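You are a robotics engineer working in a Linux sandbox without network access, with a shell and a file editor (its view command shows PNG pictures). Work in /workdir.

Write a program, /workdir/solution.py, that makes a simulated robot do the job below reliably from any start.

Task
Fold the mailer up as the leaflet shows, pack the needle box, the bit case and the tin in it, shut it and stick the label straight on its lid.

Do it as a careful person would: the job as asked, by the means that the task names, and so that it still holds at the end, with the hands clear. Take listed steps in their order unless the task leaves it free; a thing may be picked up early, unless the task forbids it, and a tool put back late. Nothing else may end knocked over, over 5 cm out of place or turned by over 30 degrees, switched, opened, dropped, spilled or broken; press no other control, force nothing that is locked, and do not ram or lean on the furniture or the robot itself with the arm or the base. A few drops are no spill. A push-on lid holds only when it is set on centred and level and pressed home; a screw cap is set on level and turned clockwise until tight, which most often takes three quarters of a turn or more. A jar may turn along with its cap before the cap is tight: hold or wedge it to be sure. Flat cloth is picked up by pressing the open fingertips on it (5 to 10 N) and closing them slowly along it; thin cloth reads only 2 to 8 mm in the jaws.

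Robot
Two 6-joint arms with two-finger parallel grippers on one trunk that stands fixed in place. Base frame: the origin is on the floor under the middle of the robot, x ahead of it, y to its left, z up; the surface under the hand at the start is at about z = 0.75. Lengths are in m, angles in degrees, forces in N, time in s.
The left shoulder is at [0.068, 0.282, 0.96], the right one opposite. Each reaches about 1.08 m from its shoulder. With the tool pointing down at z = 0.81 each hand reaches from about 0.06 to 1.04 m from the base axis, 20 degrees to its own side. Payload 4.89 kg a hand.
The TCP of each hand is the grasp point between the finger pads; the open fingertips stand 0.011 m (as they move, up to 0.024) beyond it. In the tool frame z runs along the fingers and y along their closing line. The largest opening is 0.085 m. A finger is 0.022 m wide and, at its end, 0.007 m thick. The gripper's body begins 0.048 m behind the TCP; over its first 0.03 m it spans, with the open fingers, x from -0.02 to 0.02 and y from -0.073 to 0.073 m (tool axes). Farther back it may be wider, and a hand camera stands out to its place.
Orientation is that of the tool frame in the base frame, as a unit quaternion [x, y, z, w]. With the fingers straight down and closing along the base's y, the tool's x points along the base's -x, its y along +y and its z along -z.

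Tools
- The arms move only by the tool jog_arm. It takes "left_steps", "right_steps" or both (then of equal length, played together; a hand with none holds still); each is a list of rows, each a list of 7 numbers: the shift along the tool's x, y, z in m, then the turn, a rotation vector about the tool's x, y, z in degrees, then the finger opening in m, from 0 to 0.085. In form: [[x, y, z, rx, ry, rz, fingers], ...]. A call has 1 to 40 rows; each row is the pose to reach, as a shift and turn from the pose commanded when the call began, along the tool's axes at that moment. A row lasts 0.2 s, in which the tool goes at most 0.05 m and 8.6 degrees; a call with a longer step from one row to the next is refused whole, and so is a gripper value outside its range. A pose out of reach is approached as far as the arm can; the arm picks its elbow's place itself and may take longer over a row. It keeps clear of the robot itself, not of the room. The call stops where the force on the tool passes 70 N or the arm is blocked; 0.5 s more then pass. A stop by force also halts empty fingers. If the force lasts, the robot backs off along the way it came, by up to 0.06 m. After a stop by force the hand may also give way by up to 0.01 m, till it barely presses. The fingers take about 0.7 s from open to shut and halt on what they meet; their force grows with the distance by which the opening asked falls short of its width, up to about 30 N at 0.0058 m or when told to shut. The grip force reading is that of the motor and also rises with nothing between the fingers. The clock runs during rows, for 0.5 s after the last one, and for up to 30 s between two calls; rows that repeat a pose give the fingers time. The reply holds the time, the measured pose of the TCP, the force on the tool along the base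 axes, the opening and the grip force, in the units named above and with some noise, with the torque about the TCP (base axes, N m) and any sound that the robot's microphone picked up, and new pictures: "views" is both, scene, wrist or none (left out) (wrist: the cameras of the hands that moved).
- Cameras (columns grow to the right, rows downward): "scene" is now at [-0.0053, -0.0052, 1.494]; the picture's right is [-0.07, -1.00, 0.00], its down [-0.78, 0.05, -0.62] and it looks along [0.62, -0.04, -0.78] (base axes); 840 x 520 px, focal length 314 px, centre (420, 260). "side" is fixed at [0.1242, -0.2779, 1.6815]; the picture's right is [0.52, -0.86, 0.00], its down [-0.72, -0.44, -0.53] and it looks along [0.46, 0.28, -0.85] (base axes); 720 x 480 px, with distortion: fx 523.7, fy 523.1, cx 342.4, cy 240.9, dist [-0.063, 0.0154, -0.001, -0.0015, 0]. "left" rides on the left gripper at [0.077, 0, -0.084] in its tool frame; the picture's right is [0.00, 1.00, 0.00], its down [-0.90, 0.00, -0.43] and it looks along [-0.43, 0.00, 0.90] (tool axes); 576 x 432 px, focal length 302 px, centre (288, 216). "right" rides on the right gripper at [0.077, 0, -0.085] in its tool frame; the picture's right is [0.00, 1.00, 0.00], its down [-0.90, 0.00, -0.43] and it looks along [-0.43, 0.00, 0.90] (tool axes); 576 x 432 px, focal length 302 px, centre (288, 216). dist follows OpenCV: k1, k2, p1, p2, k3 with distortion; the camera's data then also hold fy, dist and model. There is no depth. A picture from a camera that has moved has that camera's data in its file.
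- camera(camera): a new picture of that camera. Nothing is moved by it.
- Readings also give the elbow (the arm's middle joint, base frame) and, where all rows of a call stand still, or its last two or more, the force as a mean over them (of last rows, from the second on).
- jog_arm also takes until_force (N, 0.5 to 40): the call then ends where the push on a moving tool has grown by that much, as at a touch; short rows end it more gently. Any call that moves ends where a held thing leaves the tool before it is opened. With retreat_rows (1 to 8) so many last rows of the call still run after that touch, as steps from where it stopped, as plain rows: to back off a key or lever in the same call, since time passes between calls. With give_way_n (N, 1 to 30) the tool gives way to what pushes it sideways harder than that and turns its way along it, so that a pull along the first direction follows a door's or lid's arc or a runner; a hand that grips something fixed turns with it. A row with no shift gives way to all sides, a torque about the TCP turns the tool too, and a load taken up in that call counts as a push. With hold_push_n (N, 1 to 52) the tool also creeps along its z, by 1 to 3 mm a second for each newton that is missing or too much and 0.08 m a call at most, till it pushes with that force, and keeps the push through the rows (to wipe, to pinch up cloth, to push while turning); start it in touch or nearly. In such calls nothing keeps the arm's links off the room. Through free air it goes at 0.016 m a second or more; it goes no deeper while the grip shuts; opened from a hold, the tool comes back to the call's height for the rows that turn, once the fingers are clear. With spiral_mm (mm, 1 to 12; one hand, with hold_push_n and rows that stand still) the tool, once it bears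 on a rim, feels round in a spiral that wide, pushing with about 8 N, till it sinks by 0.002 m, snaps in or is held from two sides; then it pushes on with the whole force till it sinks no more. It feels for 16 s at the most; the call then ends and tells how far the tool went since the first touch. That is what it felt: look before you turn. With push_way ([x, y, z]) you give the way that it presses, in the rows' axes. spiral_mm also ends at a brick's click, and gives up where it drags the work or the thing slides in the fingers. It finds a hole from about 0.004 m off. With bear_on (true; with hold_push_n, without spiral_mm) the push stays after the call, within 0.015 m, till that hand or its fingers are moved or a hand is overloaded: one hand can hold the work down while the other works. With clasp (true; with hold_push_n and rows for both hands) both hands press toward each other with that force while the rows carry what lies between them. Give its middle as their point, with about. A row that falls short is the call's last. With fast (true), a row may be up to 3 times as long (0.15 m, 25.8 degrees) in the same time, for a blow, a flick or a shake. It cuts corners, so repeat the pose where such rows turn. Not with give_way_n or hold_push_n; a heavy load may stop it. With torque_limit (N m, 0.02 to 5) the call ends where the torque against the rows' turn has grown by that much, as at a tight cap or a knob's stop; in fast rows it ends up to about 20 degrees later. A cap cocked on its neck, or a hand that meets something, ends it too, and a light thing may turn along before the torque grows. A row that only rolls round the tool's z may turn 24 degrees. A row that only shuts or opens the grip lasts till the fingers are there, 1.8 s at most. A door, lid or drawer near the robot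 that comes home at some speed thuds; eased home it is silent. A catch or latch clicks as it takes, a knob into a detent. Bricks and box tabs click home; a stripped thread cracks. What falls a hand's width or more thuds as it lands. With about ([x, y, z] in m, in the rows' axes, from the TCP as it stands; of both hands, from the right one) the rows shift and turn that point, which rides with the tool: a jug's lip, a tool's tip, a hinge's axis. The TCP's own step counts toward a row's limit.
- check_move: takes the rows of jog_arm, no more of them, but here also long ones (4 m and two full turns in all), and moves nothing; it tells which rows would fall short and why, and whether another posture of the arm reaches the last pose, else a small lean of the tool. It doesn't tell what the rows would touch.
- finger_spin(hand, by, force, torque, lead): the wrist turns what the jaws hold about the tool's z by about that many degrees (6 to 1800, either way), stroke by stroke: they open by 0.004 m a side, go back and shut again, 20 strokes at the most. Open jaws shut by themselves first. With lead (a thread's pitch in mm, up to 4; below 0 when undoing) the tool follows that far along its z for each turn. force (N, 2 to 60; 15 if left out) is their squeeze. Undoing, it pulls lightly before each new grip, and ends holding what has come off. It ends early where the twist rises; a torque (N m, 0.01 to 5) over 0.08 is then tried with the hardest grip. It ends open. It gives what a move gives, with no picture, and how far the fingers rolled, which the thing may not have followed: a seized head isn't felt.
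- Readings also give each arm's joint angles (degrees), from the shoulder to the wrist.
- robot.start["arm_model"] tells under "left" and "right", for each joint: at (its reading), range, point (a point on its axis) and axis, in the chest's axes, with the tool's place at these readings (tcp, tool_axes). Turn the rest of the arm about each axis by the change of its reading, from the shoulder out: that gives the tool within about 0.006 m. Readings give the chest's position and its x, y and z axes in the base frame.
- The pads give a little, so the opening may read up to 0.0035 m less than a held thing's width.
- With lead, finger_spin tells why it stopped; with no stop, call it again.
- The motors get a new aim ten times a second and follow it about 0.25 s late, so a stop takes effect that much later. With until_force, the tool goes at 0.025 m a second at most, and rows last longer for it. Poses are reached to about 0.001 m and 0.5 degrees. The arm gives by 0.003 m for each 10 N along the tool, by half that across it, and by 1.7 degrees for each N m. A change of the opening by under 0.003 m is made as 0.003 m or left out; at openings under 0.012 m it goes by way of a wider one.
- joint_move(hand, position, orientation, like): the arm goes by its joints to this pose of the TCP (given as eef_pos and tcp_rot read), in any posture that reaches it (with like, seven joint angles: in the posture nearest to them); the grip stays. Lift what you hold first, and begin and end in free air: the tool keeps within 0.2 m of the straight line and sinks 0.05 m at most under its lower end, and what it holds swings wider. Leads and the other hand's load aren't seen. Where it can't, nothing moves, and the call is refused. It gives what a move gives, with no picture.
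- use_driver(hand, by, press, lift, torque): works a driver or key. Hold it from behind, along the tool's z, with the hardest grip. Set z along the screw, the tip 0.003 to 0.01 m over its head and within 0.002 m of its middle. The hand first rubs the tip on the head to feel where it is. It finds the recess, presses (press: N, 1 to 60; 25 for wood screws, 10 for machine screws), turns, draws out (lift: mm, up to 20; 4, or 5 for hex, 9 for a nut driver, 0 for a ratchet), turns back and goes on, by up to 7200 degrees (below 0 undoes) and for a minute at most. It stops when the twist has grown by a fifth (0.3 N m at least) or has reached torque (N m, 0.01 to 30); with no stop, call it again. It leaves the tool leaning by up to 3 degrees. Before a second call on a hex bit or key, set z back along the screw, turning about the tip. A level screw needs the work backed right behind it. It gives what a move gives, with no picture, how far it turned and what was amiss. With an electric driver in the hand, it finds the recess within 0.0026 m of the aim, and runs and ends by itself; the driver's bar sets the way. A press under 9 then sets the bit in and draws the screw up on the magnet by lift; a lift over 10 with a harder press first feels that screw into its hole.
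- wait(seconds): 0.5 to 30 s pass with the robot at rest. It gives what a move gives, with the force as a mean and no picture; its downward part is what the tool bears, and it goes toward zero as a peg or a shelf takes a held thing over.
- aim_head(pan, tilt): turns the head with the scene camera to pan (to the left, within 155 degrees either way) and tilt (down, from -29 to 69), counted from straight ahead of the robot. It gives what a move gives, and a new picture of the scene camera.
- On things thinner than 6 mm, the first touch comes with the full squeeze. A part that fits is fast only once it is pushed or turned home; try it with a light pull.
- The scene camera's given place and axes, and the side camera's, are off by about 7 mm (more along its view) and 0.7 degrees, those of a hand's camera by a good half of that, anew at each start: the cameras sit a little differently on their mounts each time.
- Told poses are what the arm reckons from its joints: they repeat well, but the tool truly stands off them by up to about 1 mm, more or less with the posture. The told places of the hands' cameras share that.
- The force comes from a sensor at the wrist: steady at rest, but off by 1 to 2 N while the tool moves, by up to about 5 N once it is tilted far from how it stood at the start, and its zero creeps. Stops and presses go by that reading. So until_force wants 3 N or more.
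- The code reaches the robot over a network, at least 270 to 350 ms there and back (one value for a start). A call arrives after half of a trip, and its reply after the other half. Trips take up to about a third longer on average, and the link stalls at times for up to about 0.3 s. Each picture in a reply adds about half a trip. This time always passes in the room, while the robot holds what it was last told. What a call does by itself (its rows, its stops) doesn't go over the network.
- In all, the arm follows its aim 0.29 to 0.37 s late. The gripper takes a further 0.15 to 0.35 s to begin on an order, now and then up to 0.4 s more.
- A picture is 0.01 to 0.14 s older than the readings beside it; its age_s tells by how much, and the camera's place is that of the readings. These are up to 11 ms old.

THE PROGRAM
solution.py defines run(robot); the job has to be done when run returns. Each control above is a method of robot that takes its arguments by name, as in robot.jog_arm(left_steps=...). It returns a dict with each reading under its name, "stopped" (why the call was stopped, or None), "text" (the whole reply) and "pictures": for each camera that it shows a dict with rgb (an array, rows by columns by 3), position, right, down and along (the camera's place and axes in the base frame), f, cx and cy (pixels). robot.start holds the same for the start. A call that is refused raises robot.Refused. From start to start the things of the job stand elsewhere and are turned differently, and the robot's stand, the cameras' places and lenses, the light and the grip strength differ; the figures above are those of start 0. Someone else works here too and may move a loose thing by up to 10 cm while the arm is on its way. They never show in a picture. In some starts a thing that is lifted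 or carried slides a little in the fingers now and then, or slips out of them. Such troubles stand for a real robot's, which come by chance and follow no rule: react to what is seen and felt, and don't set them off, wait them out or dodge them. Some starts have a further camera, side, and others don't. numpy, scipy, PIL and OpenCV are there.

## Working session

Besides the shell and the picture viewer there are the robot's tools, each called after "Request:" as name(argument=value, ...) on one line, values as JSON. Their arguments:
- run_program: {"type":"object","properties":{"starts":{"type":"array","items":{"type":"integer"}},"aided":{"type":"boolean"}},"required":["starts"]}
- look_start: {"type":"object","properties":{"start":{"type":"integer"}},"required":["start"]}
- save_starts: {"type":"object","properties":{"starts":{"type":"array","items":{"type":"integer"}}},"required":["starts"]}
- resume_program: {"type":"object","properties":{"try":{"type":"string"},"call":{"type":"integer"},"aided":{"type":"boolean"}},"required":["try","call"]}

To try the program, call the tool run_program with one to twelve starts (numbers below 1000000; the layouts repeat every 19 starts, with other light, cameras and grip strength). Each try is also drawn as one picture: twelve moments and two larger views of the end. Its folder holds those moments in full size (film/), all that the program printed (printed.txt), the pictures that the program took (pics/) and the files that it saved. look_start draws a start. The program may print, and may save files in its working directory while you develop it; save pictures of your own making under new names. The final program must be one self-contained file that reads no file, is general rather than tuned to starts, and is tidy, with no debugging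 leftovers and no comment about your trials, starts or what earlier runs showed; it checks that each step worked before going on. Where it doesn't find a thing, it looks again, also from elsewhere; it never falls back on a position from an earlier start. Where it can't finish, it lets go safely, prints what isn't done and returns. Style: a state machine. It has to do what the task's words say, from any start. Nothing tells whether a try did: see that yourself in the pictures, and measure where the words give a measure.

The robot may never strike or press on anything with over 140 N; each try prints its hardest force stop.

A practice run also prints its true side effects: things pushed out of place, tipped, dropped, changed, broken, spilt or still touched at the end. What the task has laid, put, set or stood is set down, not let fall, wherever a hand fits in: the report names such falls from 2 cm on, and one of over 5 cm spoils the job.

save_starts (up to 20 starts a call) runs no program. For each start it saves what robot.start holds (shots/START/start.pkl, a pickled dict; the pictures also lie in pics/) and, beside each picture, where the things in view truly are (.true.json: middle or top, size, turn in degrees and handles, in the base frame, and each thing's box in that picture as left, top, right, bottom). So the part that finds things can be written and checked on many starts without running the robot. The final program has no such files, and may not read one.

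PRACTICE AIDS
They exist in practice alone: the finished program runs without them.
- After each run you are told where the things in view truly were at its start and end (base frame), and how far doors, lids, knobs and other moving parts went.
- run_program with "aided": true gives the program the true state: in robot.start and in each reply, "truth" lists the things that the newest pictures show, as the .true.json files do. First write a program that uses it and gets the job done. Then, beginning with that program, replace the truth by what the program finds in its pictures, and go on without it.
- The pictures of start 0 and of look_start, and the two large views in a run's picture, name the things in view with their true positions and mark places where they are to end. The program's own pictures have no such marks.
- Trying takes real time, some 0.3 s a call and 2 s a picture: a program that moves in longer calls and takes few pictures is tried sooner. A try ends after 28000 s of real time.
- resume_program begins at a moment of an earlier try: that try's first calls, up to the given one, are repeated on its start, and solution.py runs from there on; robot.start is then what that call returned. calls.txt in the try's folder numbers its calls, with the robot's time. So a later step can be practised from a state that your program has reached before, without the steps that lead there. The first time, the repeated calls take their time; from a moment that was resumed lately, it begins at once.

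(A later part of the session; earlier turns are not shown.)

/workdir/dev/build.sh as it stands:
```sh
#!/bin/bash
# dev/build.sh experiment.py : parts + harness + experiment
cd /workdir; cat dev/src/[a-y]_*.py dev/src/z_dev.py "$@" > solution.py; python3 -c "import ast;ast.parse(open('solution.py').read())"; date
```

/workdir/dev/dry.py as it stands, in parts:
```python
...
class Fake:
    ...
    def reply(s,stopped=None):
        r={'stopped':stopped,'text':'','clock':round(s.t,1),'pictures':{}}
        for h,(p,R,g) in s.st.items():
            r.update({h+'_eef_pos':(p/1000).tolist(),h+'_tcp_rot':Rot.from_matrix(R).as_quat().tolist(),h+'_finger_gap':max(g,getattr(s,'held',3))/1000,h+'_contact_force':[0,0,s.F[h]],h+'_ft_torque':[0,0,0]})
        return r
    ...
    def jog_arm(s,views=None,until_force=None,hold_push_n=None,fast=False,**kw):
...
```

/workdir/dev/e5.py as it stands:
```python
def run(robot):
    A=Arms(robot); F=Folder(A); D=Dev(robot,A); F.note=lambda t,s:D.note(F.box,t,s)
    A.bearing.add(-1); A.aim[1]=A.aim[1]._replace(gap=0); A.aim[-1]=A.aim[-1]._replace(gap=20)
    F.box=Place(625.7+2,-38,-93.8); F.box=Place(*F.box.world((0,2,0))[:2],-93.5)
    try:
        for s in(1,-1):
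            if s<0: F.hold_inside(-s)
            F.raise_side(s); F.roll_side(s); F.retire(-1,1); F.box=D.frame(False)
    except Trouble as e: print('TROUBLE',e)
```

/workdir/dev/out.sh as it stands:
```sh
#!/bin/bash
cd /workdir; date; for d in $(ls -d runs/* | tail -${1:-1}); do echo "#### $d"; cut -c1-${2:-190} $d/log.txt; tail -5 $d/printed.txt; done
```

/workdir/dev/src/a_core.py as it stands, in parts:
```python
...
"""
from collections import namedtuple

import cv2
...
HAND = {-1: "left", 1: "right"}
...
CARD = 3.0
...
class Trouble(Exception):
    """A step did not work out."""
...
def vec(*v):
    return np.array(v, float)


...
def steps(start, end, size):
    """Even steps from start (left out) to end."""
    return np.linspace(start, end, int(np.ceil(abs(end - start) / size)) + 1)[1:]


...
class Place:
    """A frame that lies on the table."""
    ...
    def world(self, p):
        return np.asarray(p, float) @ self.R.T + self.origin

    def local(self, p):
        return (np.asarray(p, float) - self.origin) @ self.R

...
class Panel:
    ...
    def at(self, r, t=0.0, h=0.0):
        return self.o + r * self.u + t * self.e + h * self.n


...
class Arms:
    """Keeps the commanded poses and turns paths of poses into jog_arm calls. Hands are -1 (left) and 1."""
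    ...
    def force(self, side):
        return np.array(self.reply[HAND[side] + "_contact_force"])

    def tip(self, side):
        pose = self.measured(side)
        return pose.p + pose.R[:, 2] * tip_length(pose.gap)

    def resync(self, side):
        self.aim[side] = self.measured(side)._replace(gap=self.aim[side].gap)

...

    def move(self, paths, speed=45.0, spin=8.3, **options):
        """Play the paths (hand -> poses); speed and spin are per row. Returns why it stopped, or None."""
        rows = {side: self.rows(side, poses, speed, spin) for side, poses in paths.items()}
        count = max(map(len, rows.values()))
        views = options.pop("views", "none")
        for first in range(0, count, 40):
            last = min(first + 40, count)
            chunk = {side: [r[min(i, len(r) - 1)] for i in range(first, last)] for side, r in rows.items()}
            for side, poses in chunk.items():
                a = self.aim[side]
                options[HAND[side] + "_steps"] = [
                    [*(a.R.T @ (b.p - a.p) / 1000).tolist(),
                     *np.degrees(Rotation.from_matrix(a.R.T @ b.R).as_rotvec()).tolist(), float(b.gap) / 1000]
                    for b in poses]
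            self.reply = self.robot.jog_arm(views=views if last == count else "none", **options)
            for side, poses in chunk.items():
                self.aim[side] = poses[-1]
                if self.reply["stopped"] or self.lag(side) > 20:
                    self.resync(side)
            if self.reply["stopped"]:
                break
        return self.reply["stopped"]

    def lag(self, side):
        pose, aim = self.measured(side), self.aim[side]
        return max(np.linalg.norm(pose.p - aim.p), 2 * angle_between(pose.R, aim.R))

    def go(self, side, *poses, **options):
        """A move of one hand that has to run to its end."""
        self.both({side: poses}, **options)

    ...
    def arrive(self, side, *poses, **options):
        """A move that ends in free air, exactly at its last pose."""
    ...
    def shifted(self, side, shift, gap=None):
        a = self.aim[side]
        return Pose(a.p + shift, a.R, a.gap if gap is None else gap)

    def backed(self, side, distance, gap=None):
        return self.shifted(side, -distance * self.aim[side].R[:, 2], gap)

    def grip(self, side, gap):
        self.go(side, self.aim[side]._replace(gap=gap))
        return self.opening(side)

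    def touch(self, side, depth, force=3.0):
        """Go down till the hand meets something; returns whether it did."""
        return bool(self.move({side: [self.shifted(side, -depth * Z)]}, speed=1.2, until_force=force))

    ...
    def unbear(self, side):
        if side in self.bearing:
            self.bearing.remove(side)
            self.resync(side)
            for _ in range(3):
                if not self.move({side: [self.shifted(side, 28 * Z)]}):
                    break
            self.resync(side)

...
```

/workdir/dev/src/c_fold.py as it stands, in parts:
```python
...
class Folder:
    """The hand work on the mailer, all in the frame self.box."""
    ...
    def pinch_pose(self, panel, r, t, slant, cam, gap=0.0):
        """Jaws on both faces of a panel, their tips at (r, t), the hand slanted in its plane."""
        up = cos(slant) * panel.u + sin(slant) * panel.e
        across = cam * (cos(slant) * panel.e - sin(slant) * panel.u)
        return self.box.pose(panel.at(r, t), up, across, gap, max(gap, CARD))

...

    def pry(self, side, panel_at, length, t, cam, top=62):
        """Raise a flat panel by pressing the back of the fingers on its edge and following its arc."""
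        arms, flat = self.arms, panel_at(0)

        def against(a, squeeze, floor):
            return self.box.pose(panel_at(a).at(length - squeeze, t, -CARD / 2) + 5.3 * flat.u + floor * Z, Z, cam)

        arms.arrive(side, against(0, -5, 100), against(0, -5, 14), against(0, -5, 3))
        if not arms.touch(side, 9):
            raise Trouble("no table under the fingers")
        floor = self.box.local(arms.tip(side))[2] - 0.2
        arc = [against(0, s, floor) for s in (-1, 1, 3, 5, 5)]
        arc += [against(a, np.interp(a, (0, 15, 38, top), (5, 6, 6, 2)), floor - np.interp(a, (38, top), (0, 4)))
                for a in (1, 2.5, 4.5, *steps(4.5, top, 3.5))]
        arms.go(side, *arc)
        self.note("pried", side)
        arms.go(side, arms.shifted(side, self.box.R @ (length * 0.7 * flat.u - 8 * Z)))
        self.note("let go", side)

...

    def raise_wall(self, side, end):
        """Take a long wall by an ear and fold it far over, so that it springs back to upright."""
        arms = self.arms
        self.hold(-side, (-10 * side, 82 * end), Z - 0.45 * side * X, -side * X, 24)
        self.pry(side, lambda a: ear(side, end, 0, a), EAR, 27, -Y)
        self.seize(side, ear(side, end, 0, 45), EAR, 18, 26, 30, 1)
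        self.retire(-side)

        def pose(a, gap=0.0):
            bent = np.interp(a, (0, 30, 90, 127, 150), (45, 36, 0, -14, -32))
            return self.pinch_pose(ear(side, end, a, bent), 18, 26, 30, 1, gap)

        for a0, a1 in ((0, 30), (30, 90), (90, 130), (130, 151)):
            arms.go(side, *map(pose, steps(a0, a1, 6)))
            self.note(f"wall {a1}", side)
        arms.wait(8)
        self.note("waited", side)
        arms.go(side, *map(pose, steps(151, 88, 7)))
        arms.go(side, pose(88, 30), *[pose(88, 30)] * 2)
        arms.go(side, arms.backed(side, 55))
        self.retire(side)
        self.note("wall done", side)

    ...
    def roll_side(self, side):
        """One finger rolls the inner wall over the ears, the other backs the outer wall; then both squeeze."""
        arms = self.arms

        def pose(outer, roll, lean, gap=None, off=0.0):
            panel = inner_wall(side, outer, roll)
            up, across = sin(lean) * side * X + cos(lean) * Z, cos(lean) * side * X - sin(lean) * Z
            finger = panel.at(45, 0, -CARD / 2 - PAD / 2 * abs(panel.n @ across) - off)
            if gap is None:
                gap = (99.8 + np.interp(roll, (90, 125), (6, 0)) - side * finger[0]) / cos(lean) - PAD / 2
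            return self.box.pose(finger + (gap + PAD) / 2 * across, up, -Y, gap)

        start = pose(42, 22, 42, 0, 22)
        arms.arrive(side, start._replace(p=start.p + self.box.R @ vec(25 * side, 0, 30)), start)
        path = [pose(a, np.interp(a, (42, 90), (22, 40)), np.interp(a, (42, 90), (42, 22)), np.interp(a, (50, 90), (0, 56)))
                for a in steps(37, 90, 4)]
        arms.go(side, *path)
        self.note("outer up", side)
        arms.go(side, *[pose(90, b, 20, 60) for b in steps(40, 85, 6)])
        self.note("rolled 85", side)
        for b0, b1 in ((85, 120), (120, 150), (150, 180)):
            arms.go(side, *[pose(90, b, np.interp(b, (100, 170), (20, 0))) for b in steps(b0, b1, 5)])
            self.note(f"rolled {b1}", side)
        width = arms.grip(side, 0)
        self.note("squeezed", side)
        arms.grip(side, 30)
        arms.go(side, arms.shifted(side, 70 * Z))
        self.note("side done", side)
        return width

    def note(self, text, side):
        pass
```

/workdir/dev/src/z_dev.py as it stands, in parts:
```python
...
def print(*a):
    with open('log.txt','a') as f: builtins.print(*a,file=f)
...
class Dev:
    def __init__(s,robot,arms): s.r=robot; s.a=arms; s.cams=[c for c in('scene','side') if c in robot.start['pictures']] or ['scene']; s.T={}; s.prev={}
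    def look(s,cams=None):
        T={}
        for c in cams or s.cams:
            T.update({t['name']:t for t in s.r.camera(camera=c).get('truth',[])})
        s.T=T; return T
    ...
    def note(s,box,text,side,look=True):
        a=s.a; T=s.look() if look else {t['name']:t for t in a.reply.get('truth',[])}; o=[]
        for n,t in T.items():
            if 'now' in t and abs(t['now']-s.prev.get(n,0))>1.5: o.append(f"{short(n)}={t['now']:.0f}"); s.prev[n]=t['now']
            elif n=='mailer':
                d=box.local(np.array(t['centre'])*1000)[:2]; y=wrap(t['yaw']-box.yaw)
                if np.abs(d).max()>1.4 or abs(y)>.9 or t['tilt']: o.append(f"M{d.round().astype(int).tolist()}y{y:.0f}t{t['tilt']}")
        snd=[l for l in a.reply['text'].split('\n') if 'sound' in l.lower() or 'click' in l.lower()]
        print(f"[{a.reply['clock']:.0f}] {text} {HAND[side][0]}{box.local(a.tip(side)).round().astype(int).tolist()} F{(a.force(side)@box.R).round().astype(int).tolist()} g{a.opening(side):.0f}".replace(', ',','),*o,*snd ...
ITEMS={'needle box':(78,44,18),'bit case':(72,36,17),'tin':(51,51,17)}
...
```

View /tmp/m.png

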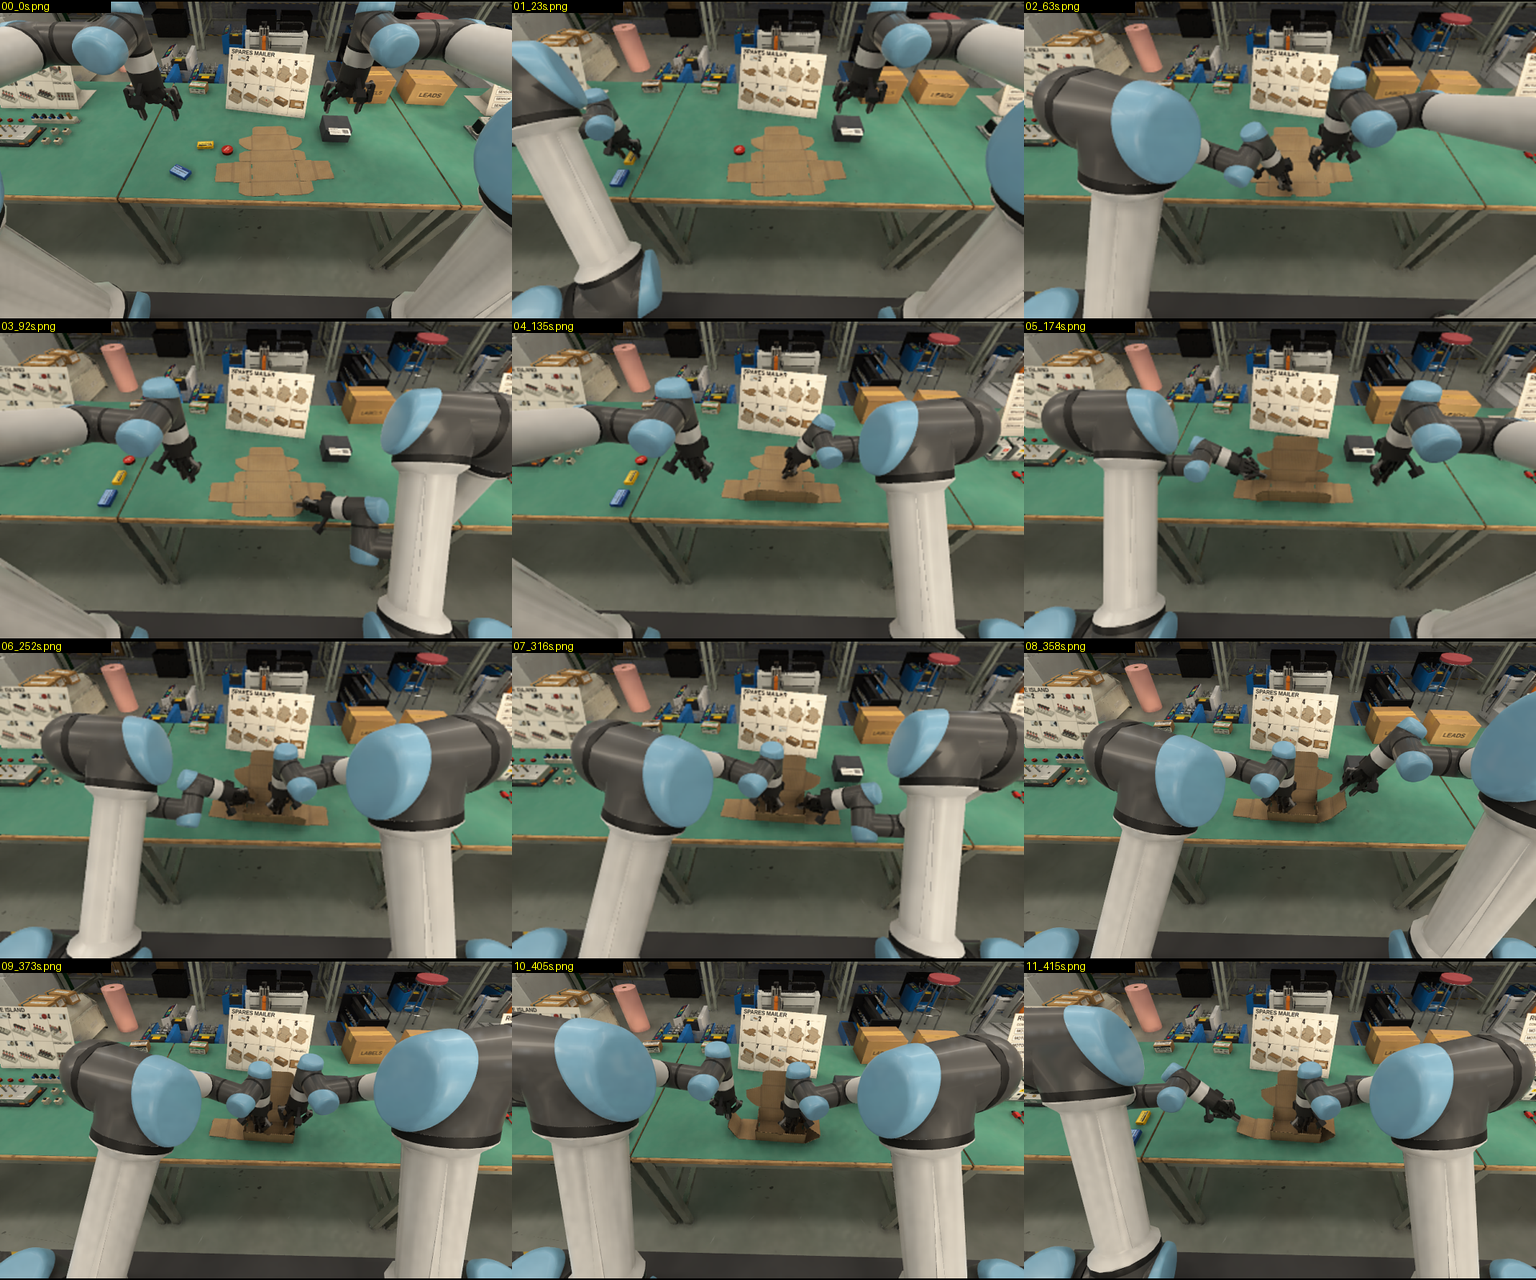

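```bash
cd /workdir && python3 - <<'E'
s=open('dev/src/c_fold.py').read()
a=s.index('    def pry('); b=s.index('    def raise_wall(')
s=s[:a]+'''    def pry(self, side, panel_at, length, t, cam, top=96):
        """Raise a flat panel by pressing the back of the fingers on its edge and following its arc."""
        arms, flat = self.arms, panel_at(0)

        def against(a, squeeze, floor):
            return self.box.pose(panel_at(a).at(length - squeeze, t, -CARD / 2) + 5.3 * flat.u + floor * Z, Z, cam)

        arms.arrive(side, against(0, -5, 100), against(0, -5, 14), against(0, -5, 3))
        if not arms.touch(side, 9):
            raise Trouble("no table under the fingers")
        floor = self.box.local(arms.tip(side))[2] - 0.2
        arc = [against(0, s, floor) for s in (-1, 1, 3, 5, 5)]
        arc += [against(a, np.interp(a, (0, 15, 38, 62), (5, 6, 6, 2)), floor - np.interp(a, (38, 62, 90), (0, 4, 12)))
                for a in (1, 2.5, 4.5, *steps(4.5, 50, 3.5), *steps(50, top, 6))]
        arms.go(side, *arc, *[arc[-1]] * 4)
        self.note("pried", side)
        arms.go(side, arms.shifted(side, self.box.R @ (length * flat.u - 8 * Z)), speed=15)
        self.note("let go", side)

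    def seize(self, side, panel, length, r, t, slant, cam):
        """Slip the jaws over a pried panel and shut them."""
        arms = self.arms

        def pose(depth, gap):
            return self.pinch_pose(panel, depth, t + (depth - r) * np.tan(np.radians(slant)), slant, cam, gap)

        arms.arrive(side, pose(length + 18, 0.7 * length))
        arms.go(side, pose(r + 3, 0.7 * length), until_force=10)
        arms.go(side, *[pose(r + 3, 12)] * 4, pose(r, 12), pose(r, 0))
        if not 1.0 < arms.grip(side, 0) < 6:
            raise Trouble("the panel is not between the jaws")
        self.note("seized", side)

'''+s[b:]
s=s.replace('''        width = arms.grip(side, 0)
        self.note("squeezed", side)
''','''        width = arms.grip(side, 6)
        self.note("squeezed", side)
        if side > 0:
            for f in (25, 38, 50):
                arms.go(side, *[arms.aim[side]] * 6, hold_push_n=f)
                arms.resync(side)
                self.note(f"pressed {f}", side)
            arms.go(side, arms.backed(side, 2))
            arms.resync(side)
        else:
            arms.grip(side, 13)
            arms.go(side, self.box.pose(vec(95 * side, 20, 25), Z - 0.36 * Y, -Y, 13), speed=8, spin=5)
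            self.note("slanted", side)
            arms.grip(side, 10)
            self.note("closed", side)
            print(arms.move({side: [arms.shifted(side, -28 * Z)]}, speed=2, until_force=30))
            self.note("palm", side)
            arms.go(side, arms.shifted(side, 8 * Z))
''')
s=s.replace("        arms.grip(side, 30)\n        arms.go(side, arms.shifted(side, 70 * Z))","        arms.move({side: [arms.aim[side]._replace(gap=30)] * 4})\n        arms.go(side, arms.shifted(side, 70 * Z))")
open('dev/src/c_fold.py','w').write(s)
z=open('dev/src/z_dev.py').read()
z=z.replace("snd=[l for l in a.reply['text'].split('\\n') if 'sound' in l.lower() or 'click' in l.lower()]","snd=s.snd; s.snd=[]")
z=z.replace("s.T={}; s.prev={}","""s.T={}; s.prev={}; s.snd=[]; s.tap(robot,arms)
    def tap(s,robot,arms):
        class R:
            def __getattr__(_,n):
                f=getattr(robot,n)
                if n not in('jog_arm','wait'): return f
                def g(**k):
                    r=f(**k); s.snd+=[l for l in r['text'].split('\\n') if 'sound' in l.lower() or 'click' in l.lower()]
                    if any('sound' in x or 'hear' in x for x in r): s.snd.append({x:r[x] for x in r if 'sound' in x or 'hear' in x})
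                    return r
                return g
        arms.robot=R()""")
open('dev/src/z_dev.py','w').write(z)
E
dev/build.sh dev/e5.py
```

```text
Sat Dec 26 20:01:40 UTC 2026
```

Request:
resume_program(try="011_start15", call=199, aided=true)

```text
start 15: the program ran to its end; ended at 375 s after 24 calls; force stops 0; side effects: sk box is still touched; sk box right side is still touched; sk box right inner is still touched; picture: runs/013_start15/film.png
truly, at the start (base frame, m): mailer middle [0.632, -0.062, 0.752], turned -87.0 degrees; needle box middle [0.61, 0.32, 0.759], turned -118.0 degrees; mailer inside top [0.636, -0.061, 0.753], turned -87.0 degrees; bit case middle [0.772, 0.245, 0.758], turned 95.0 degrees; tin middle [0.741, 0.143, 0.758], turned 146.0 degrees; label middle [0.805, -0.351, 0.826], turned -92.0 degrees; mailer right inner wall middle [0.645, -0.268, 0.752], turned to -0.0 degrees (shut 90.0, open 0.0); mailer right wall top middle [0.643, -0.231, 0.752], turned to -0.0 degrees (shut 90.0, open 0.0); mailer right outer wall middle [0.641, -0.194, 0.752], turned to 0.0 degrees (shut 90.0, open 0.0); mailer right front ear middle [0.553, -0.185, 0.752], turned to 0.0 degrees (shut 90.0, open 0.0); mailer right back ear middle [0.726, -0.175, 0.752], turned to -0.0 degrees (shut 90.0, open 0.0); mailer left inner wall middle [0.62, 0.145, 0.752], turned to -0.0 degrees (shut 90.0, open 0.0); mailer front wall middle [0.545, -0.067, 0.752], turned to -0.0 degrees (shut 90.0, open 0.0); mailer left wall top middle [0.622, 0.108, 0.752], turned to -0.0 degrees (shut 90.0, open 0.0); mailer right lid wing middle [0.813, -0.163, 0.751], turned to 0.0 degrees (shut 90.0, open 0.0); mailer back wall middle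 [0.72, -0.056, 0.752], turned to 0.0 degrees (shut 90.0, open 0.0)
truly, at the end (base frame, m): mailer middle [0.631, -0.038, 0.751], turned -94.0 degrees; mailer inside top [0.635, -0.038, 0.753], turned -94.0 degrees; label middle [0.805, -0.351, 0.826], turned -92.0 degrees; mailer right inner wall middle [0.626, -0.115, 0.799], turned to 130.9 degrees (shut 90.0, open 0.0); mailer right wall top middle [0.625, -0.135, 0.823], turned to 13.8 degrees (shut 90.0, open 0.0); mailer right outer wall middle [0.625, -0.136, 0.786], turned to 90.3 degrees (shut 90.0, open 0.0); mailer right front ear middle [0.587, -0.13, 0.788], turned to 89.9 degrees (shut 90.0, open 0.0); mailer left front ear middle [0.599, 0.058, 0.788], turned to 93.3 degrees (shut 90.0, open 0.0); mailer front wall middle [0.57, -0.034, 0.784], turned to 77.9 degrees (shut 90.0, open 0.0); mailer left back ear middle [0.673, 0.054, 0.788], turned to 91.2 degrees (shut 90.0, open 0.0); mailer back wall middle [0.691, -0.042, 0.785], turned to 79.8 degrees (shut 90.0, open 0.0); mailer left outer wall middle [0.639, 0.094, 0.752], turned to 0.4 degrees (shut 90.0, open 0.0); mailer right lid wing middle [0.699, -0.155, 0.87], turned to 1.0 degrees (shut 90.0, open 0.0); mailer lid middle [0.706, -0.043, 0.87], turned to -0.4 degrees (shut 90.0, open 0.0); mailer left wall top middle [0.641, 0.132, 0.752], turned to 0.3 degrees (shut 90.0, open 0.0); mailer left lid wing middle [0.713, 0.069, 0.87], turned to 0.1 degrees (shut 90.0, open 0.0)
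truly, parts that move: mailer right inner wall turns from 90 (shut) to 0 (open) degrees: -0 at the start, -0 to 130.9 on the way, 130.9 at the end; mailer right wall top turns from 90 (shut) to 0 (open) degrees: -0 at the start, -3 to 13.8 on the way, 13.8 at the end; mailer right outer wall turns from 90 (shut) to 0 (open) degrees: 0 at the start, -0.1 to 90.3 on the way, 90.3 at the end; mailer right front ear turns from 90 (shut) to 0 (open) degrees: 0 at the start, 0 to 92.7 on the way, 89.9 at the end; mailer right back ear turns from 90 (shut) to 0 (open) degrees: -0 at the start, -0 to 92.3 on the way, 90.4 at the end; mailer left inner wall turns from 90 (shut) to 0 (open) degrees: -0 at the start, -0 to -0 on the way, -0 at the end; mailer front wall turns from 90 (shut) to 0 (open) degrees: -0 at the start, -0 to 77.9 on the way, 77.9 at the end; mailer left wall top turns from 90 (shut) to 0 (open) degrees: -0 at the start, -0 to 0.4 on the way, 0.3 at the end
```

```bash
cd /workdir && dev/out.sh 1
```

```text
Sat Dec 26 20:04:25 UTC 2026
#### runs/013_start15
[339] pried r[170,0,61] F[1,0,8] g0 RIW=95 LFE=93 LBE=91 FW=78 BW=80 RWT=4 RBE=92 RFE=93
[342] let go r[237,0,50] F[0,0,0] g0 RIW=50 RWT=-0
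[351] seized r[201,-1,31] F[4,-1,1] g3 RIW=45
[355] side up r[113,0,115] F[3,-2,5] g3 RIW=12 RWT=-3 ROW=80
[359] side let go r[189,0,127] F[0,0,0] g36 RIW=30 RWT=-1
[365] outer up r[99,0,100] F[2,0,1] g56 RIW=64 RWT=5 ROW=73
[368] rolled 85 r[81,-1,70] F[1,0,1] g60 RIW=85 RWT=9 ROW=81
[371] rolled 120 r[78,0,48] F[0,-1,1] g47 RIW=108 ROW=88
TROUBLE stopped in row 6 (right hand): the held thing left the tool; the commanded pose is now the measured one
```

```bash
cd /workdir && python3 - <<'E'
s=open('dev/src/a_core.py').read()
s=s.replace('''from collections import namedtuple
''','''import re
from collections import namedtuple
''')
a=s.index('    def move('); b=s.index('    def lag(')
s=s[:a]+'''    def move(self, paths, speed=45.0, spin=8.3, views="none", holding=False, **options):
        """Play the paths (hand -> poses); speed and spin are per row. Returns why it stopped, or None."""
        for _ in range(12):
            rows = {side: self.rows(side, poses, speed, spin) for side, poses in paths.items()}
            count = max(map(len, rows.values()))
            rows = {side: r + [r[-1]] * (count - len(r)) for side, r in rows.items()}
            done = min(count, 40)
            for side, poses in rows.items():
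                a = self.aim[side]
                options[HAND[side] + "_steps"] = [
                    [*(a.R.T @ (b.p - a.p) / 1000).tolist(),
                     *np.degrees(Rotation.from_matrix(a.R.T @ b.R).as_rotvec()).tolist(), float(b.gap) / 1000]
                    for b in poses[:done]]
            self.reply = self.robot.jog_arm(views=views if done == count else "none", **options)
            stopped = self.reply["stopped"]
            row = re.search(r"row (\\d+)", stopped or "")
            reached = min(int(row.group(1)), done) if row else done
            for side, poses in rows.items():
                self.aim[side] = poses[reached - 1]
                if stopped or self.lag(side) > 20:
                    self.resync(side)
            brushed = stopped and "left the tool" in stopped and not holding
            if not brushed and (stopped or done == count):
                break
            paths = {side: poses[reached - bool(brushed):] for side, poses in rows.items()}
        return stopped

'''+s[b:]
s=s.replace('''            for _ in range(3):
                if not self.move({side: [self.shifted(side, 28 * Z)]}):
                    break
''','''            self.move({side: [self.shifted(side, 28 * Z)]})
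''')
open('dev/src/a_core.py','w').write(s)
E
dev/build.sh dev/e5.py
```

```text
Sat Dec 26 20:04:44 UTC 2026
```

Request:
resume_program(try="011_start15", call=199, aided=true)

```text
start 15: the program ran to its end; ended at 408 s after 48 calls; force stops 0; side effects: sk box is still touched; picture: runs/014_start15/film.png
truly, at the start (base frame, m): mailer middle [0.632, -0.062, 0.752], turned -87.0 degrees; needle box middle [0.61, 0.32, 0.759], turned -118.0 degrees; mailer inside top [0.636, -0.061, 0.753], turned -87.0 degrees; bit case middle [0.772, 0.245, 0.758], turned 95.0 degrees; tin middle [0.741, 0.143, 0.758], turned 146.0 degrees; label middle [0.805, -0.351, 0.826], turned -92.0 degrees; mailer right inner wall middle [0.645, -0.268, 0.752], turned to -0.0 degrees (shut 90.0, open 0.0); mailer right wall top middle [0.643, -0.231, 0.752], turned to -0.0 degrees (shut 90.0, open 0.0); mailer right outer wall middle [0.641, -0.194, 0.752], turned to 0.0 degrees (shut 90.0, open 0.0); mailer right front ear middle [0.553, -0.185, 0.752], turned to 0.0 degrees (shut 90.0, open 0.0); mailer right back ear middle [0.726, -0.175, 0.752], turned to -0.0 degrees (shut 90.0, open 0.0); mailer left inner wall middle [0.62, 0.145, 0.752], turned to -0.0 degrees (shut 90.0, open 0.0); mailer front wall middle [0.545, -0.067, 0.752], turned to -0.0 degrees (shut 90.0, open 0.0); mailer left wall top middle [0.622, 0.108, 0.752], turned to -0.0 degrees (shut 90.0, open 0.0); mailer right lid wing middle [0.813, -0.163, 0.751], turned to 0.0 degrees (shut 90.0, open 0.0); mailer back wall middle [0.72, -0.056, 0.752], turned to 0.0 degrees (shut 90.0, open 0.0)
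truly, at the end (base frame, m): mailer middle [0.632, -0.043, 0.751], turned -90.0 degrees; needle box middle [0.571, 0.6, 0.759], turned -180.0 degrees; mailer inside top [0.636, -0.043, 0.753], turned -90.0 degrees; bit case middle [0.683, 0.601, 0.758], turned 180.0 degrees; tin middle [0.792, 0.601, 0.758], turned 146.0 degrees; label middle [0.805, -0.351, 0.826], turned -92.0 degrees; mailer front wall middle [0.572, -0.042, 0.785], turned to 80.0 degrees (shut 90.0, open 0.0); mailer right front ear middle [0.596, -0.14, 0.788], turned to 84.7 degrees (shut 90.0, open 0.0); mailer back wall middle [0.692, -0.043, 0.785], turned to 80.0 degrees (shut 90.0, open 0.0); mailer right outer wall middle [0.632, -0.165, 0.776], turned to 45.0 degrees (shut 90.0, open 0.0); mailer right inner wall middle [0.632, -0.16, 0.821], turned to 74.6 degrees (shut 90.0, open 0.0); mailer left front ear middle [0.596, 0.051, 0.788], turned to 93.0 degrees (shut 90.0, open 0.0); mailer lid middle [0.707, -0.043, 0.87], turned to -0.3 degrees (shut 90.0, open 0.0); mailer left back ear middle [0.668, 0.052, 0.788], turned to 91.0 degrees (shut 90.0, open 0.0); mailer right lid wing middle [0.706, -0.155, 0.87], turned to 1.0 degrees (shut 90.0, open 0.0); mailer left outer wall middle [0.633, 0.09, 0.752], turned to 0.0 degrees (shut 90.0, open 0.0)
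truly, parts that move: mailer right inner wall turns from 90 (shut) to 0 (open) degrees: -0 at the start, -0 to 130.8 on the way, 74.6 at the end; mailer right wall top turns from 90 (shut) to 0 (open) degrees: -0 at the start, -3 to 59.8 on the way, 33.8 at the end; mailer right outer wall turns from 90 (shut) to 0 (open) degrees: 0 at the start, -0.1 to 90.4 on the way, 45 at the end; mailer right front ear turns from 90 (shut) to 0 (open) degrees: 0 at the start, 0 to 92.7 on the way, 84.7 at the end; mailer right back ear turns from 90 (shut) to 0 (open) degrees: -0 at the start, -0 to 92.3 on the way, 87.4 at the end; mailer left inner wall turns from 90 (shut) to 0 (open) degrees: -0 at the start, -0 to 0.2 on the way, 0.2 at the end; mailer front wall turns from 90 (shut) to 0 (open) degrees: -0 at the start, -0 to 80 on the way, 80 at the end; mailer left wall top turns from 90 (shut) to 0 (open) degrees: -0 at the start, -0 to 0.4 on the way, 0.3 at the end
```

```bash
cd /workdir && dev/out.sh 1
```

```text
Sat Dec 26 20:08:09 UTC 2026
#### runs/014_start15
[339] pried r[170,0,61] F[1,0,7] g0 RIW=95 LFE=93 LBE=91 FW=78 BW=80 RWT=4 RBE=92 RFE=93
[342] let go r[237,0,50] F[0,0,0] g0 RIW=50 RWT=0
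[351] seized r[201,0,31] F[5,-1,1] g3 RIW=45
[355] side up r[113,0,115] F[2,1,3] g3 RIW=12 RWT=-3 ROW=80
[359] side let go r[189,-1,127] F[0,0,0] g36 RIW=29 RWT=-1
[366] outer up r[99,0,102] F[1,0,1] g56 RIW=64 RWT=5 ROW=73
[368] rolled 85 r[80,1,70] F[1,0,2] g60 RIW=84 RWT=9 ROW=82
[372] rolled 120 r[78,1,48] F[0,0,2] g47 RIW=107 ROW=90
[376] rolled 150 r[84,1,34] F[1,2,1] g31 RIW=130 RWT=16 RBE=90 RFE=90
[379] rolled 180 r[93,0,28] F[-4,2,8] g14 RIW=123 RWT=50
[382] squeezed r[95,1,27] F[0,3,5] g10 RWT=57
[384] pressed 25 r[95,1,19] F[2,0,16] g9 RIW=121 RWT=59
[387] pressed 38 r[95,1,2] F[7,-4,29] g9 FW=79
[389] pressed 50 r[95,1,1] F[7,-7,51] g9
[396] side done r[94,1,52] F[-2,0,0] g30 RWT=40 RIW=105 ROW=88
frame [631.3 -34. ] -93.21 3
TROUBLE the right hand does not get to its place
```

```bash
cd /workdir && tail -32 runs/014_start15/calls.txt | tr '\n' ';'
```

```text
216 361.7 s jog_arm;217 365.5 s jog_arm;218 365.8 s camera;219 368.5 s jog_arm;220 368.8 s camera;221 371.9 s jog_arm;222 372.2 s camera;223 375.2 s jog_arm;224 376.4 s jog_arm;225 376.7 s camera;226 379.0 s jog_arm;227 379.4 s camera;228 381.5 s jog_arm;229 381.8 s camera;230 384.1 s jog_arm;231 384.4 s camera;232 386.7 s jog_arm;233 387.0 s camera;234 389.4 s jog_arm;235 389.7 s camera;236 391.0 s jog_arm;237 394.4 s jog_arm;238 395.8 s jog_arm;239 396.1 s camera;240 397.4 s jog_arm;241 398.6 s jog_arm;242 402.1 s jog_arm;243 402.4 s camera;244 402.8 s camera;245 403.3 s camera;246 406.4 s jog_arm;247 407.5 s jog_arm;
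```

```bash
cd /workdir && cat > dev/e6.py <<'E'
def run(robot):
    A=Arms(robot); F=Folder(A); D=Dev(robot,A); F.note=lambda t,s:D.note(F.box,t,s)
    A.bearing.add(-1); A.aim[1]=A.aim[1]._replace(gap=6); A.aim[-1]=A.aim[-1]._replace(gap=20)
    F.box=B=Place(625.7+2,-38,-93.8); F.box=B=Place(*F.box.world((0,2,0))[:2],-93.5); side=1; arms=A
    try:
        arms.grip(side, 13)
        arms.go(side, B.pose(vec(95 * side, 20, 28), Z - 0.42 * Y, -Y, 13), speed=8, spin=5)
        F.note("slanted", side)
        arms.grip(side, 10)
        F.note("closed", side)
        for i in range(7):
            st=arms.move({side: [arms.shifted(side, -4 * Z)]}, speed=2, until_force=25)
            F.note(f"palm {st}", side)
            if A.force(1)[2]>40: break
        arms.go(side, arms.shifted(side, 12 * Z)); F.note('up',1)
        arms.grip(side,30); F.note('open',1)
        arms.go(side, arms.shifted(side, 80 * Z)); F.note('out',1)
        robot.camera(camera='right')
    except Trouble as e: print('TROUBLE',e)
E
dev/build.sh dev/e6.py
```

```text
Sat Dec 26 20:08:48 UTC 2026
```

Request:
resume_program(try="014_start15", call=228, aided=true)

```text
start 15: the program ran to its end; ended at 407 s after 26 calls; force stops 0; side effects: sk box is still touched; picture: runs/015_start15/film.png
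truly, at the start (base frame, m): mailer middle [0.632, -0.062, 0.752], turned -87.0 degrees; needle box middle [0.61, 0.32, 0.759], turned -118.0 degrees; mailer inside top [0.636, -0.061, 0.753], turned -87.0 degrees; bit case middle [0.772, 0.245, 0.758], turned 95.0 degrees; tin middle [0.741, 0.143, 0.758], turned 146.0 degrees; label middle [0.805, -0.351, 0.826], turned -92.0 degrees; mailer right inner wall middle [0.645, -0.268, 0.752], turned to -0.0 degrees (shut 90.0, open 0.0); mailer right wall top middle [0.643, -0.231, 0.752], turned to -0.0 degrees (shut 90.0, open 0.0); mailer right outer wall middle [0.641, -0.194, 0.752], turned to 0.0 degrees (shut 90.0, open 0.0); mailer right front ear middle [0.553, -0.185, 0.752], turned to 0.0 degrees (shut 90.0, open 0.0); mailer right back ear middle [0.726, -0.175, 0.752], turned to -0.0 degrees (shut 90.0, open 0.0); mailer left inner wall middle [0.62, 0.145, 0.752], turned to -0.0 degrees (shut 90.0, open 0.0); mailer front wall middle [0.545, -0.067, 0.752], turned to -0.0 degrees (shut 90.0, open 0.0); mailer left wall top middle [0.622, 0.108, 0.752], turned to -0.0 degrees (shut 90.0, open 0.0); mailer right lid wing middle [0.813, -0.163, 0.751], turned to 0.0 degrees (shut 90.0, open 0.0); mailer back wall middle [0.72, -0.056, 0.752], turned to 0.0 degrees (shut 90.0, open 0.0)
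truly, at the end (base frame, m): mailer middle [0.631, -0.038, 0.751], turned -94.0 degrees; mailer inside top [0.635, -0.039, 0.753], turned -94.0 degrees; label middle [0.805, -0.351, 0.826], turned -92.0 degrees; mailer right inner wall middle [0.624, -0.148, 0.823], turned to 74.7 degrees (shut 90.0, open 0.0); mailer left front ear middle [0.601, 0.057, 0.787], turned to 93.2 degrees (shut 90.0, open 0.0); mailer right lid wing middle [0.697, -0.155, 0.87], turned to 1.0 degrees (shut 90.0, open 0.0); mailer front wall middle [0.572, -0.035, 0.785], turned to 80.8 degrees (shut 90.0, open 0.0); mailer left back ear middle [0.673, 0.054, 0.787], turned to 91.2 degrees (shut 90.0, open 0.0); mailer right wall top middle [0.622, -0.179, 0.808], turned to 32.9 degrees (shut 90.0, open 0.0); mailer back wall middle [0.691, -0.042, 0.785], turned to 80.8 degrees (shut 90.0, open 0.0); mailer right front ear middle [0.59, -0.132, 0.787], turned to 87.6 degrees (shut 90.0, open 0.0); mailer right outer wall middle [0.624, -0.158, 0.778], turned to 51.3 degrees (shut 90.0, open 0.0); mailer left outer wall middle [0.639, 0.094, 0.752], turned to 0.4 degrees (shut 90.0, open 0.0); mailer lid middle [0.705, -0.043, 0.87], turned to -0.4 degrees (shut 90.0, open 0.0); mailer left wall top middle [0.642, 0.131, 0.752], turned to 0.3 degrees (shut 90.0, open 0.0); mailer left lid wing middle [0.712, 0.069, 0.87], turned to 0.1 degrees (shut 90.0, open 0.0)
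truly, parts that move: mailer right inner wall turns from 90 (shut) to 0 (open) degrees: -0 at the start, -0 to 130.8 on the way, 74.7 at the end; mailer right wall top turns from 90 (shut) to 0 (open) degrees: -0 at the start, -3 to 62.2 on the way, 32.9 at the end; mailer right outer wall turns from 90 (shut) to 0 (open) degrees: 0 at the start, -0.1 to 90.4 on the way, 51.3 at the end; mailer right front ear turns from 90 (shut) to 0 (open) degrees: 0 at the start, 0 to 92.7 on the way, 87.6 at the end; mailer right back ear turns from 90 (shut) to 0 (open) degrees: -0 at the start, -0 to 92.3 on the way, 87.6 at the end; mailer left inner wall turns from 90 (shut) to 0 (open) degrees: -0 at the start, -0 to -0 on the way, -0 at the end; mailer front wall turns from 90 (shut) to 0 (open) degrees: -0 at the start, -0 to 80.8 on the way, 80.8 at the end; mailer left wall top turns from 90 (shut) to 0 (open) degrees: -0 at the start, -0 to 0.4 on the way, 0.3 at the end
```

```bash
cd /workdir && dev/out.sh 1
```

```text
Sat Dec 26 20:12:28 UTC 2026
#### runs/015_start15
[386] slanted r[94,18,26] F[-4,-3,2] g14 RIW=122 ROW=90 RWT=54 RBE=90 RFE=90 LFE=93 FW=79 LBE=91 BW=80
[388] closed r[95,18,25] F[-3,-3,1] g11 RWT=57
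[390] palm None r[95,20,23] F[-2,-2,5] g10
[392] palm None r[95,20,20] F[0,-2,6] g10 RIW=120
[393] palm None r[95,20,15] F[0,-2,5] g10 RWT=59
[395] palm None r[95,20,11] F[0,0,5] g10
[397] palm None r[95,20,10] F[1,-3,13] g10
[399] palm None r[95,20,10] F[2,-4,21] g10
[401] palm None r[95,20,9] F[3,-5,28] g10 RIW=117 RWT=62
[402] up r[95,20,10] F[0,-1,4] g10
[404] open r[95,20,11] F[1,-2,4] g30 RIW=113 RWT=57 FW=81
[406] out r[96,20,90] F[1,0,2] g30 RIW=75 RWT=33 RBE=88 RFE=88 ROW=51
```

```bash
cd /workdir && cat > dev/e6.py <<'E'
def run(robot):
    A=Arms(robot); F=Folder(A); D=Dev(robot,A); F.note=lambda t,s:D.note(F.box,t,s)
    A.bearing.add(-1); A.aim[1]=A.aim[1]._replace(gap=6); A.aim[-1]=A.aim[-1]._replace(gap=20)
    F.box=B=Place(625.7+2,-38,-93.8); F.box=B=Place(*F.box.world((0,2,0))[:2],-93.5); side=1; arms=A
    try:
        arms.grip(side, 16)
        arms.go(side, B.pose(vec(92.5 * side, 22, 30), Z - 0.58 * Y, -Y, 16), speed=8, spin=5)
        F.note("slanted", side)
        for i in range(7):
            st=arms.move({side: [arms.shifted(side, -4 * Z)]}, speed=2, until_force=25)
            F.note(f"palm {st}", side)
            if A.force(1)[2]>20: break
        for g,dx in((13,1.5),(10,1),(0,0)):
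            arms.go(side, *[arms.shifted(side, B.R@X*dx*side,g)]*5); F.note(f'gap {g}',1)
        for i in range(2):
            st=arms.move({side: [arms.shifted(side, -4 * Z)]}, speed=2, until_force=25)
            F.note(f"palm {st}", side)
        arms.go(side, arms.shifted(side, 12 * Z)); F.note('up',1)
        arms.grip(side,30); F.note('open',1)
        arms.go(side, arms.shifted(side, 80 * Z)); F.note('out',1)
        robot.camera(camera='right')
    except Trouble as e: print('TROUBLE',e)
E
dev/build.sh dev/e6.py
```

```text
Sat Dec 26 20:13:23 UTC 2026
```

Request:
resume_program(try="014_start15", call=228, aided=true)

```text
start 15: the program ran to its end; ended at 413 s after 30 calls; force stops 0; side effects: sk box is still touched; picture: runs/016_start15/film.png
truly, at the start (base frame, m): mailer middle [0.632, -0.062, 0.752], turned -87.0 degrees; needle box middle [0.61, 0.32, 0.759], turned -118.0 degrees; mailer inside top [0.636, -0.061, 0.753], turned -87.0 degrees; bit case middle [0.772, 0.245, 0.758], turned 95.0 degrees; tin middle [0.741, 0.143, 0.758], turned 146.0 degrees; label middle [0.805, -0.351, 0.826], turned -92.0 degrees; mailer right inner wall middle [0.645, -0.268, 0.752], turned to -0.0 degrees (shut 90.0, open 0.0); mailer right wall top middle [0.643, -0.231, 0.752], turned to -0.0 degrees (shut 90.0, open 0.0); mailer right outer wall middle [0.641, -0.194, 0.752], turned to 0.0 degrees (shut 90.0, open 0.0); mailer right front ear middle [0.553, -0.185, 0.752], turned to 0.0 degrees (shut 90.0, open 0.0); mailer right back ear middle [0.726, -0.175, 0.752], turned to -0.0 degrees (shut 90.0, open 0.0); mailer left inner wall middle [0.62, 0.145, 0.752], turned to -0.0 degrees (shut 90.0, open 0.0);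 mailer front wall middle [0.545, -0.067, 0.752], turned to -0.0 degrees (shut 90.0, open 0.0); mailer left wall top middle [0.622, 0.108, 0.752], turned to -0.0 degrees (shut 90.0, open 0.0); mailer right lid wing middle [0.813, -0.163, 0.751], turned to 0.0 degrees (shut 90.0, open 0.0); mailer back wall middle [0.72, -0.056, 0.752], turned to 0.0 degrees (shut 90.0, open 0.0)
truly, at the end (base frame, m): mailer middle [0.631, -0.038, 0.751], turned -94.0 degrees; mailer inside top [0.635, -0.039, 0.753], turned -94.0 degrees; label middle [0.805, -0.351, 0.826], turned -92.0 degrees; mailer right inner wall middle [0.624, -0.149, 0.824], turned to 74.6 degrees (shut 90.0, open 0.0); mailer left front ear middle [0.601, 0.057, 0.788], turned to 93.2 degrees (shut 90.0, open 0.0); mailer right lid wing middle [0.698, -0.155, 0.87], turned to 1.0 degrees (shut 90.0, open 0.0); mailer front wall middle [0.572, -0.035, 0.785], turned to 80.6 degrees (shut 90.0, open 0.0); mailer left back ear middle [0.673, 0.054, 0.788], turned to 91.2 degrees (shut 90.0, open 0.0); mailer right wall top middle [0.622, -0.179, 0.808], turned to 32.6 degrees (shut 90.0, open 0.0); mailer back wall middle [0.691, -0.042, 0.785], turned to 80.6 degrees (shut 90.0, open 0.0); mailer right front ear middle [0.589, -0.132, 0.788], turned to 87.4 degrees (shut 90.0, open 0.0); mailer right outer wall middle [0.624, -0.158, 0.778], turned to 51.3 degrees (shut 90.0, open 0.0); mailer left outer wall middle [0.639, 0.094, 0.752], turned to 0.4 degrees (shut 90.0, open 0.0); mailer lid middle [0.705, -0.043, 0.87], turned to -0.4 degrees (shut 90.0, open 0.0); mailer left wall top middle [0.642, 0.131, 0.752], turned to 0.3 degrees (shut 90.0, open 0.0); mailer left lid wing middle [0.712, 0.069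, 0.87], turned to 0.1 degrees (shut 90.0, open 0.0)
truly, parts that move: mailer right inner wall turns from 90 (shut) to 0 (open) degrees: -0 at the start, -0 to 122.1 on the way, 74.6 at the end; mailer right wall top turns from 90 (shut) to 0 (open) degrees: -0 at the start, -0 to 60.4 on the way, 32.6 at the end; mailer right outer wall turns from 90 (shut) to 0 (open) degrees: 0 at the start, 0 to 90.4 on the way, 51.3 at the end; mailer right front ear turns from 90 (shut) to 0 (open) degrees: 0 at the start, 0 to 90.2 on the way, 87.4 at the end; mailer right back ear turns from 90 (shut) to 0 (open) degrees: -0 at the start, -0 to -0 on the way, -0 at the end; mailer left inner wall turns from 90 (shut) to 0 (open) degrees: -0 at the start, -0 to -0 on the way, -0 at the end; mailer front wall turns from 90 (shut) to 0 (open) degrees: -0 at the start, -0 to 80.6 on the way, 80.6 at the end; mailer left wall top turns from 90 (shut) to 0 (open) degrees: -0 at the start, -0 to 0.3 on the way, 0.3 at the end
```

```bash
cd /workdir && dev/out.sh 1
```

```text
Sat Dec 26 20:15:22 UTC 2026
#### runs/016_start15
[386] slanted r[92,21,28] F[-2,-1,2] g16 RIW=122 ROW=90 RWT=49 RFE=90 LFE=93 FW=79 LBE=91 BW=80
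[387] palm None r[92,22,24] F[-1,-1,4] g16
[389] palm None r[92,22,20] F[-1,-1,4] g16 RWT=51
[391] palm None r[92,22,17] F[-3,1,6] g16
[393] palm None r[92,22,16] F[-2,1,12] g16
[395] palm None r[92,21,15] F[-1,-3,21] g16 RIW=118 RWT=54
[397] gap 13 r[93,22,15] F[-3,-2,20] g14 RWT=56
[400] gap 10 r[94,22,15] F[-5,1,20] g13
[402] gap 0 r[96,22,15] F[0,-2,19] g9 RIW=121 RWT=59
[404] palm None r[96,22,15] F[1,-3,28] g9
[406] palm None r[95,22,15] F[2,-4,38] g9
[408] up r[95,22,15] F[-1,1,10] g9
[410] open r[96,21,17] F[1,-2,6] g30 RIW=112 RWT=57
[412] out r[95,21,92] F[1,-1,2] g30 RIW=75 RWT=33 RFE=87 ROW=51
```

```bash
cd /workdir && cat > dev/e6.py <<'E'
def run(robot):
    A=Arms(robot); F=Folder(A); D=Dev(robot,A); F.note=lambda t,s:D.note(F.box,t,s)
    A.bearing.add(-1); A.aim[1]=A.aim[1]._replace(gap=0); A.aim[-1]=A.aim[-1]._replace(gap=20)
    F.box=B=Place(625.7+2,-38,-93.8); F.box=B=Place(*F.box.world((0,2,0))[:2],-93.5); side=1; arms=A
    try:
        arms.grip(1,0)
        T=D.look(['left','right'])
        for n,t in T.items():
            if 'right' in n or n=='mailer': print(t)
        A.unbear(-1)
        A.go(-1,A.shifted(-1,110*Z))
        A.go(-1,B.pose((-10,-5,75),Z-0.25*X,-X,85))
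        D.look(['left'])
    except Trouble as e: print('TROUBLE',e)
E
dev/build.sh dev/e6.py
```

```text
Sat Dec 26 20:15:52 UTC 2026
```

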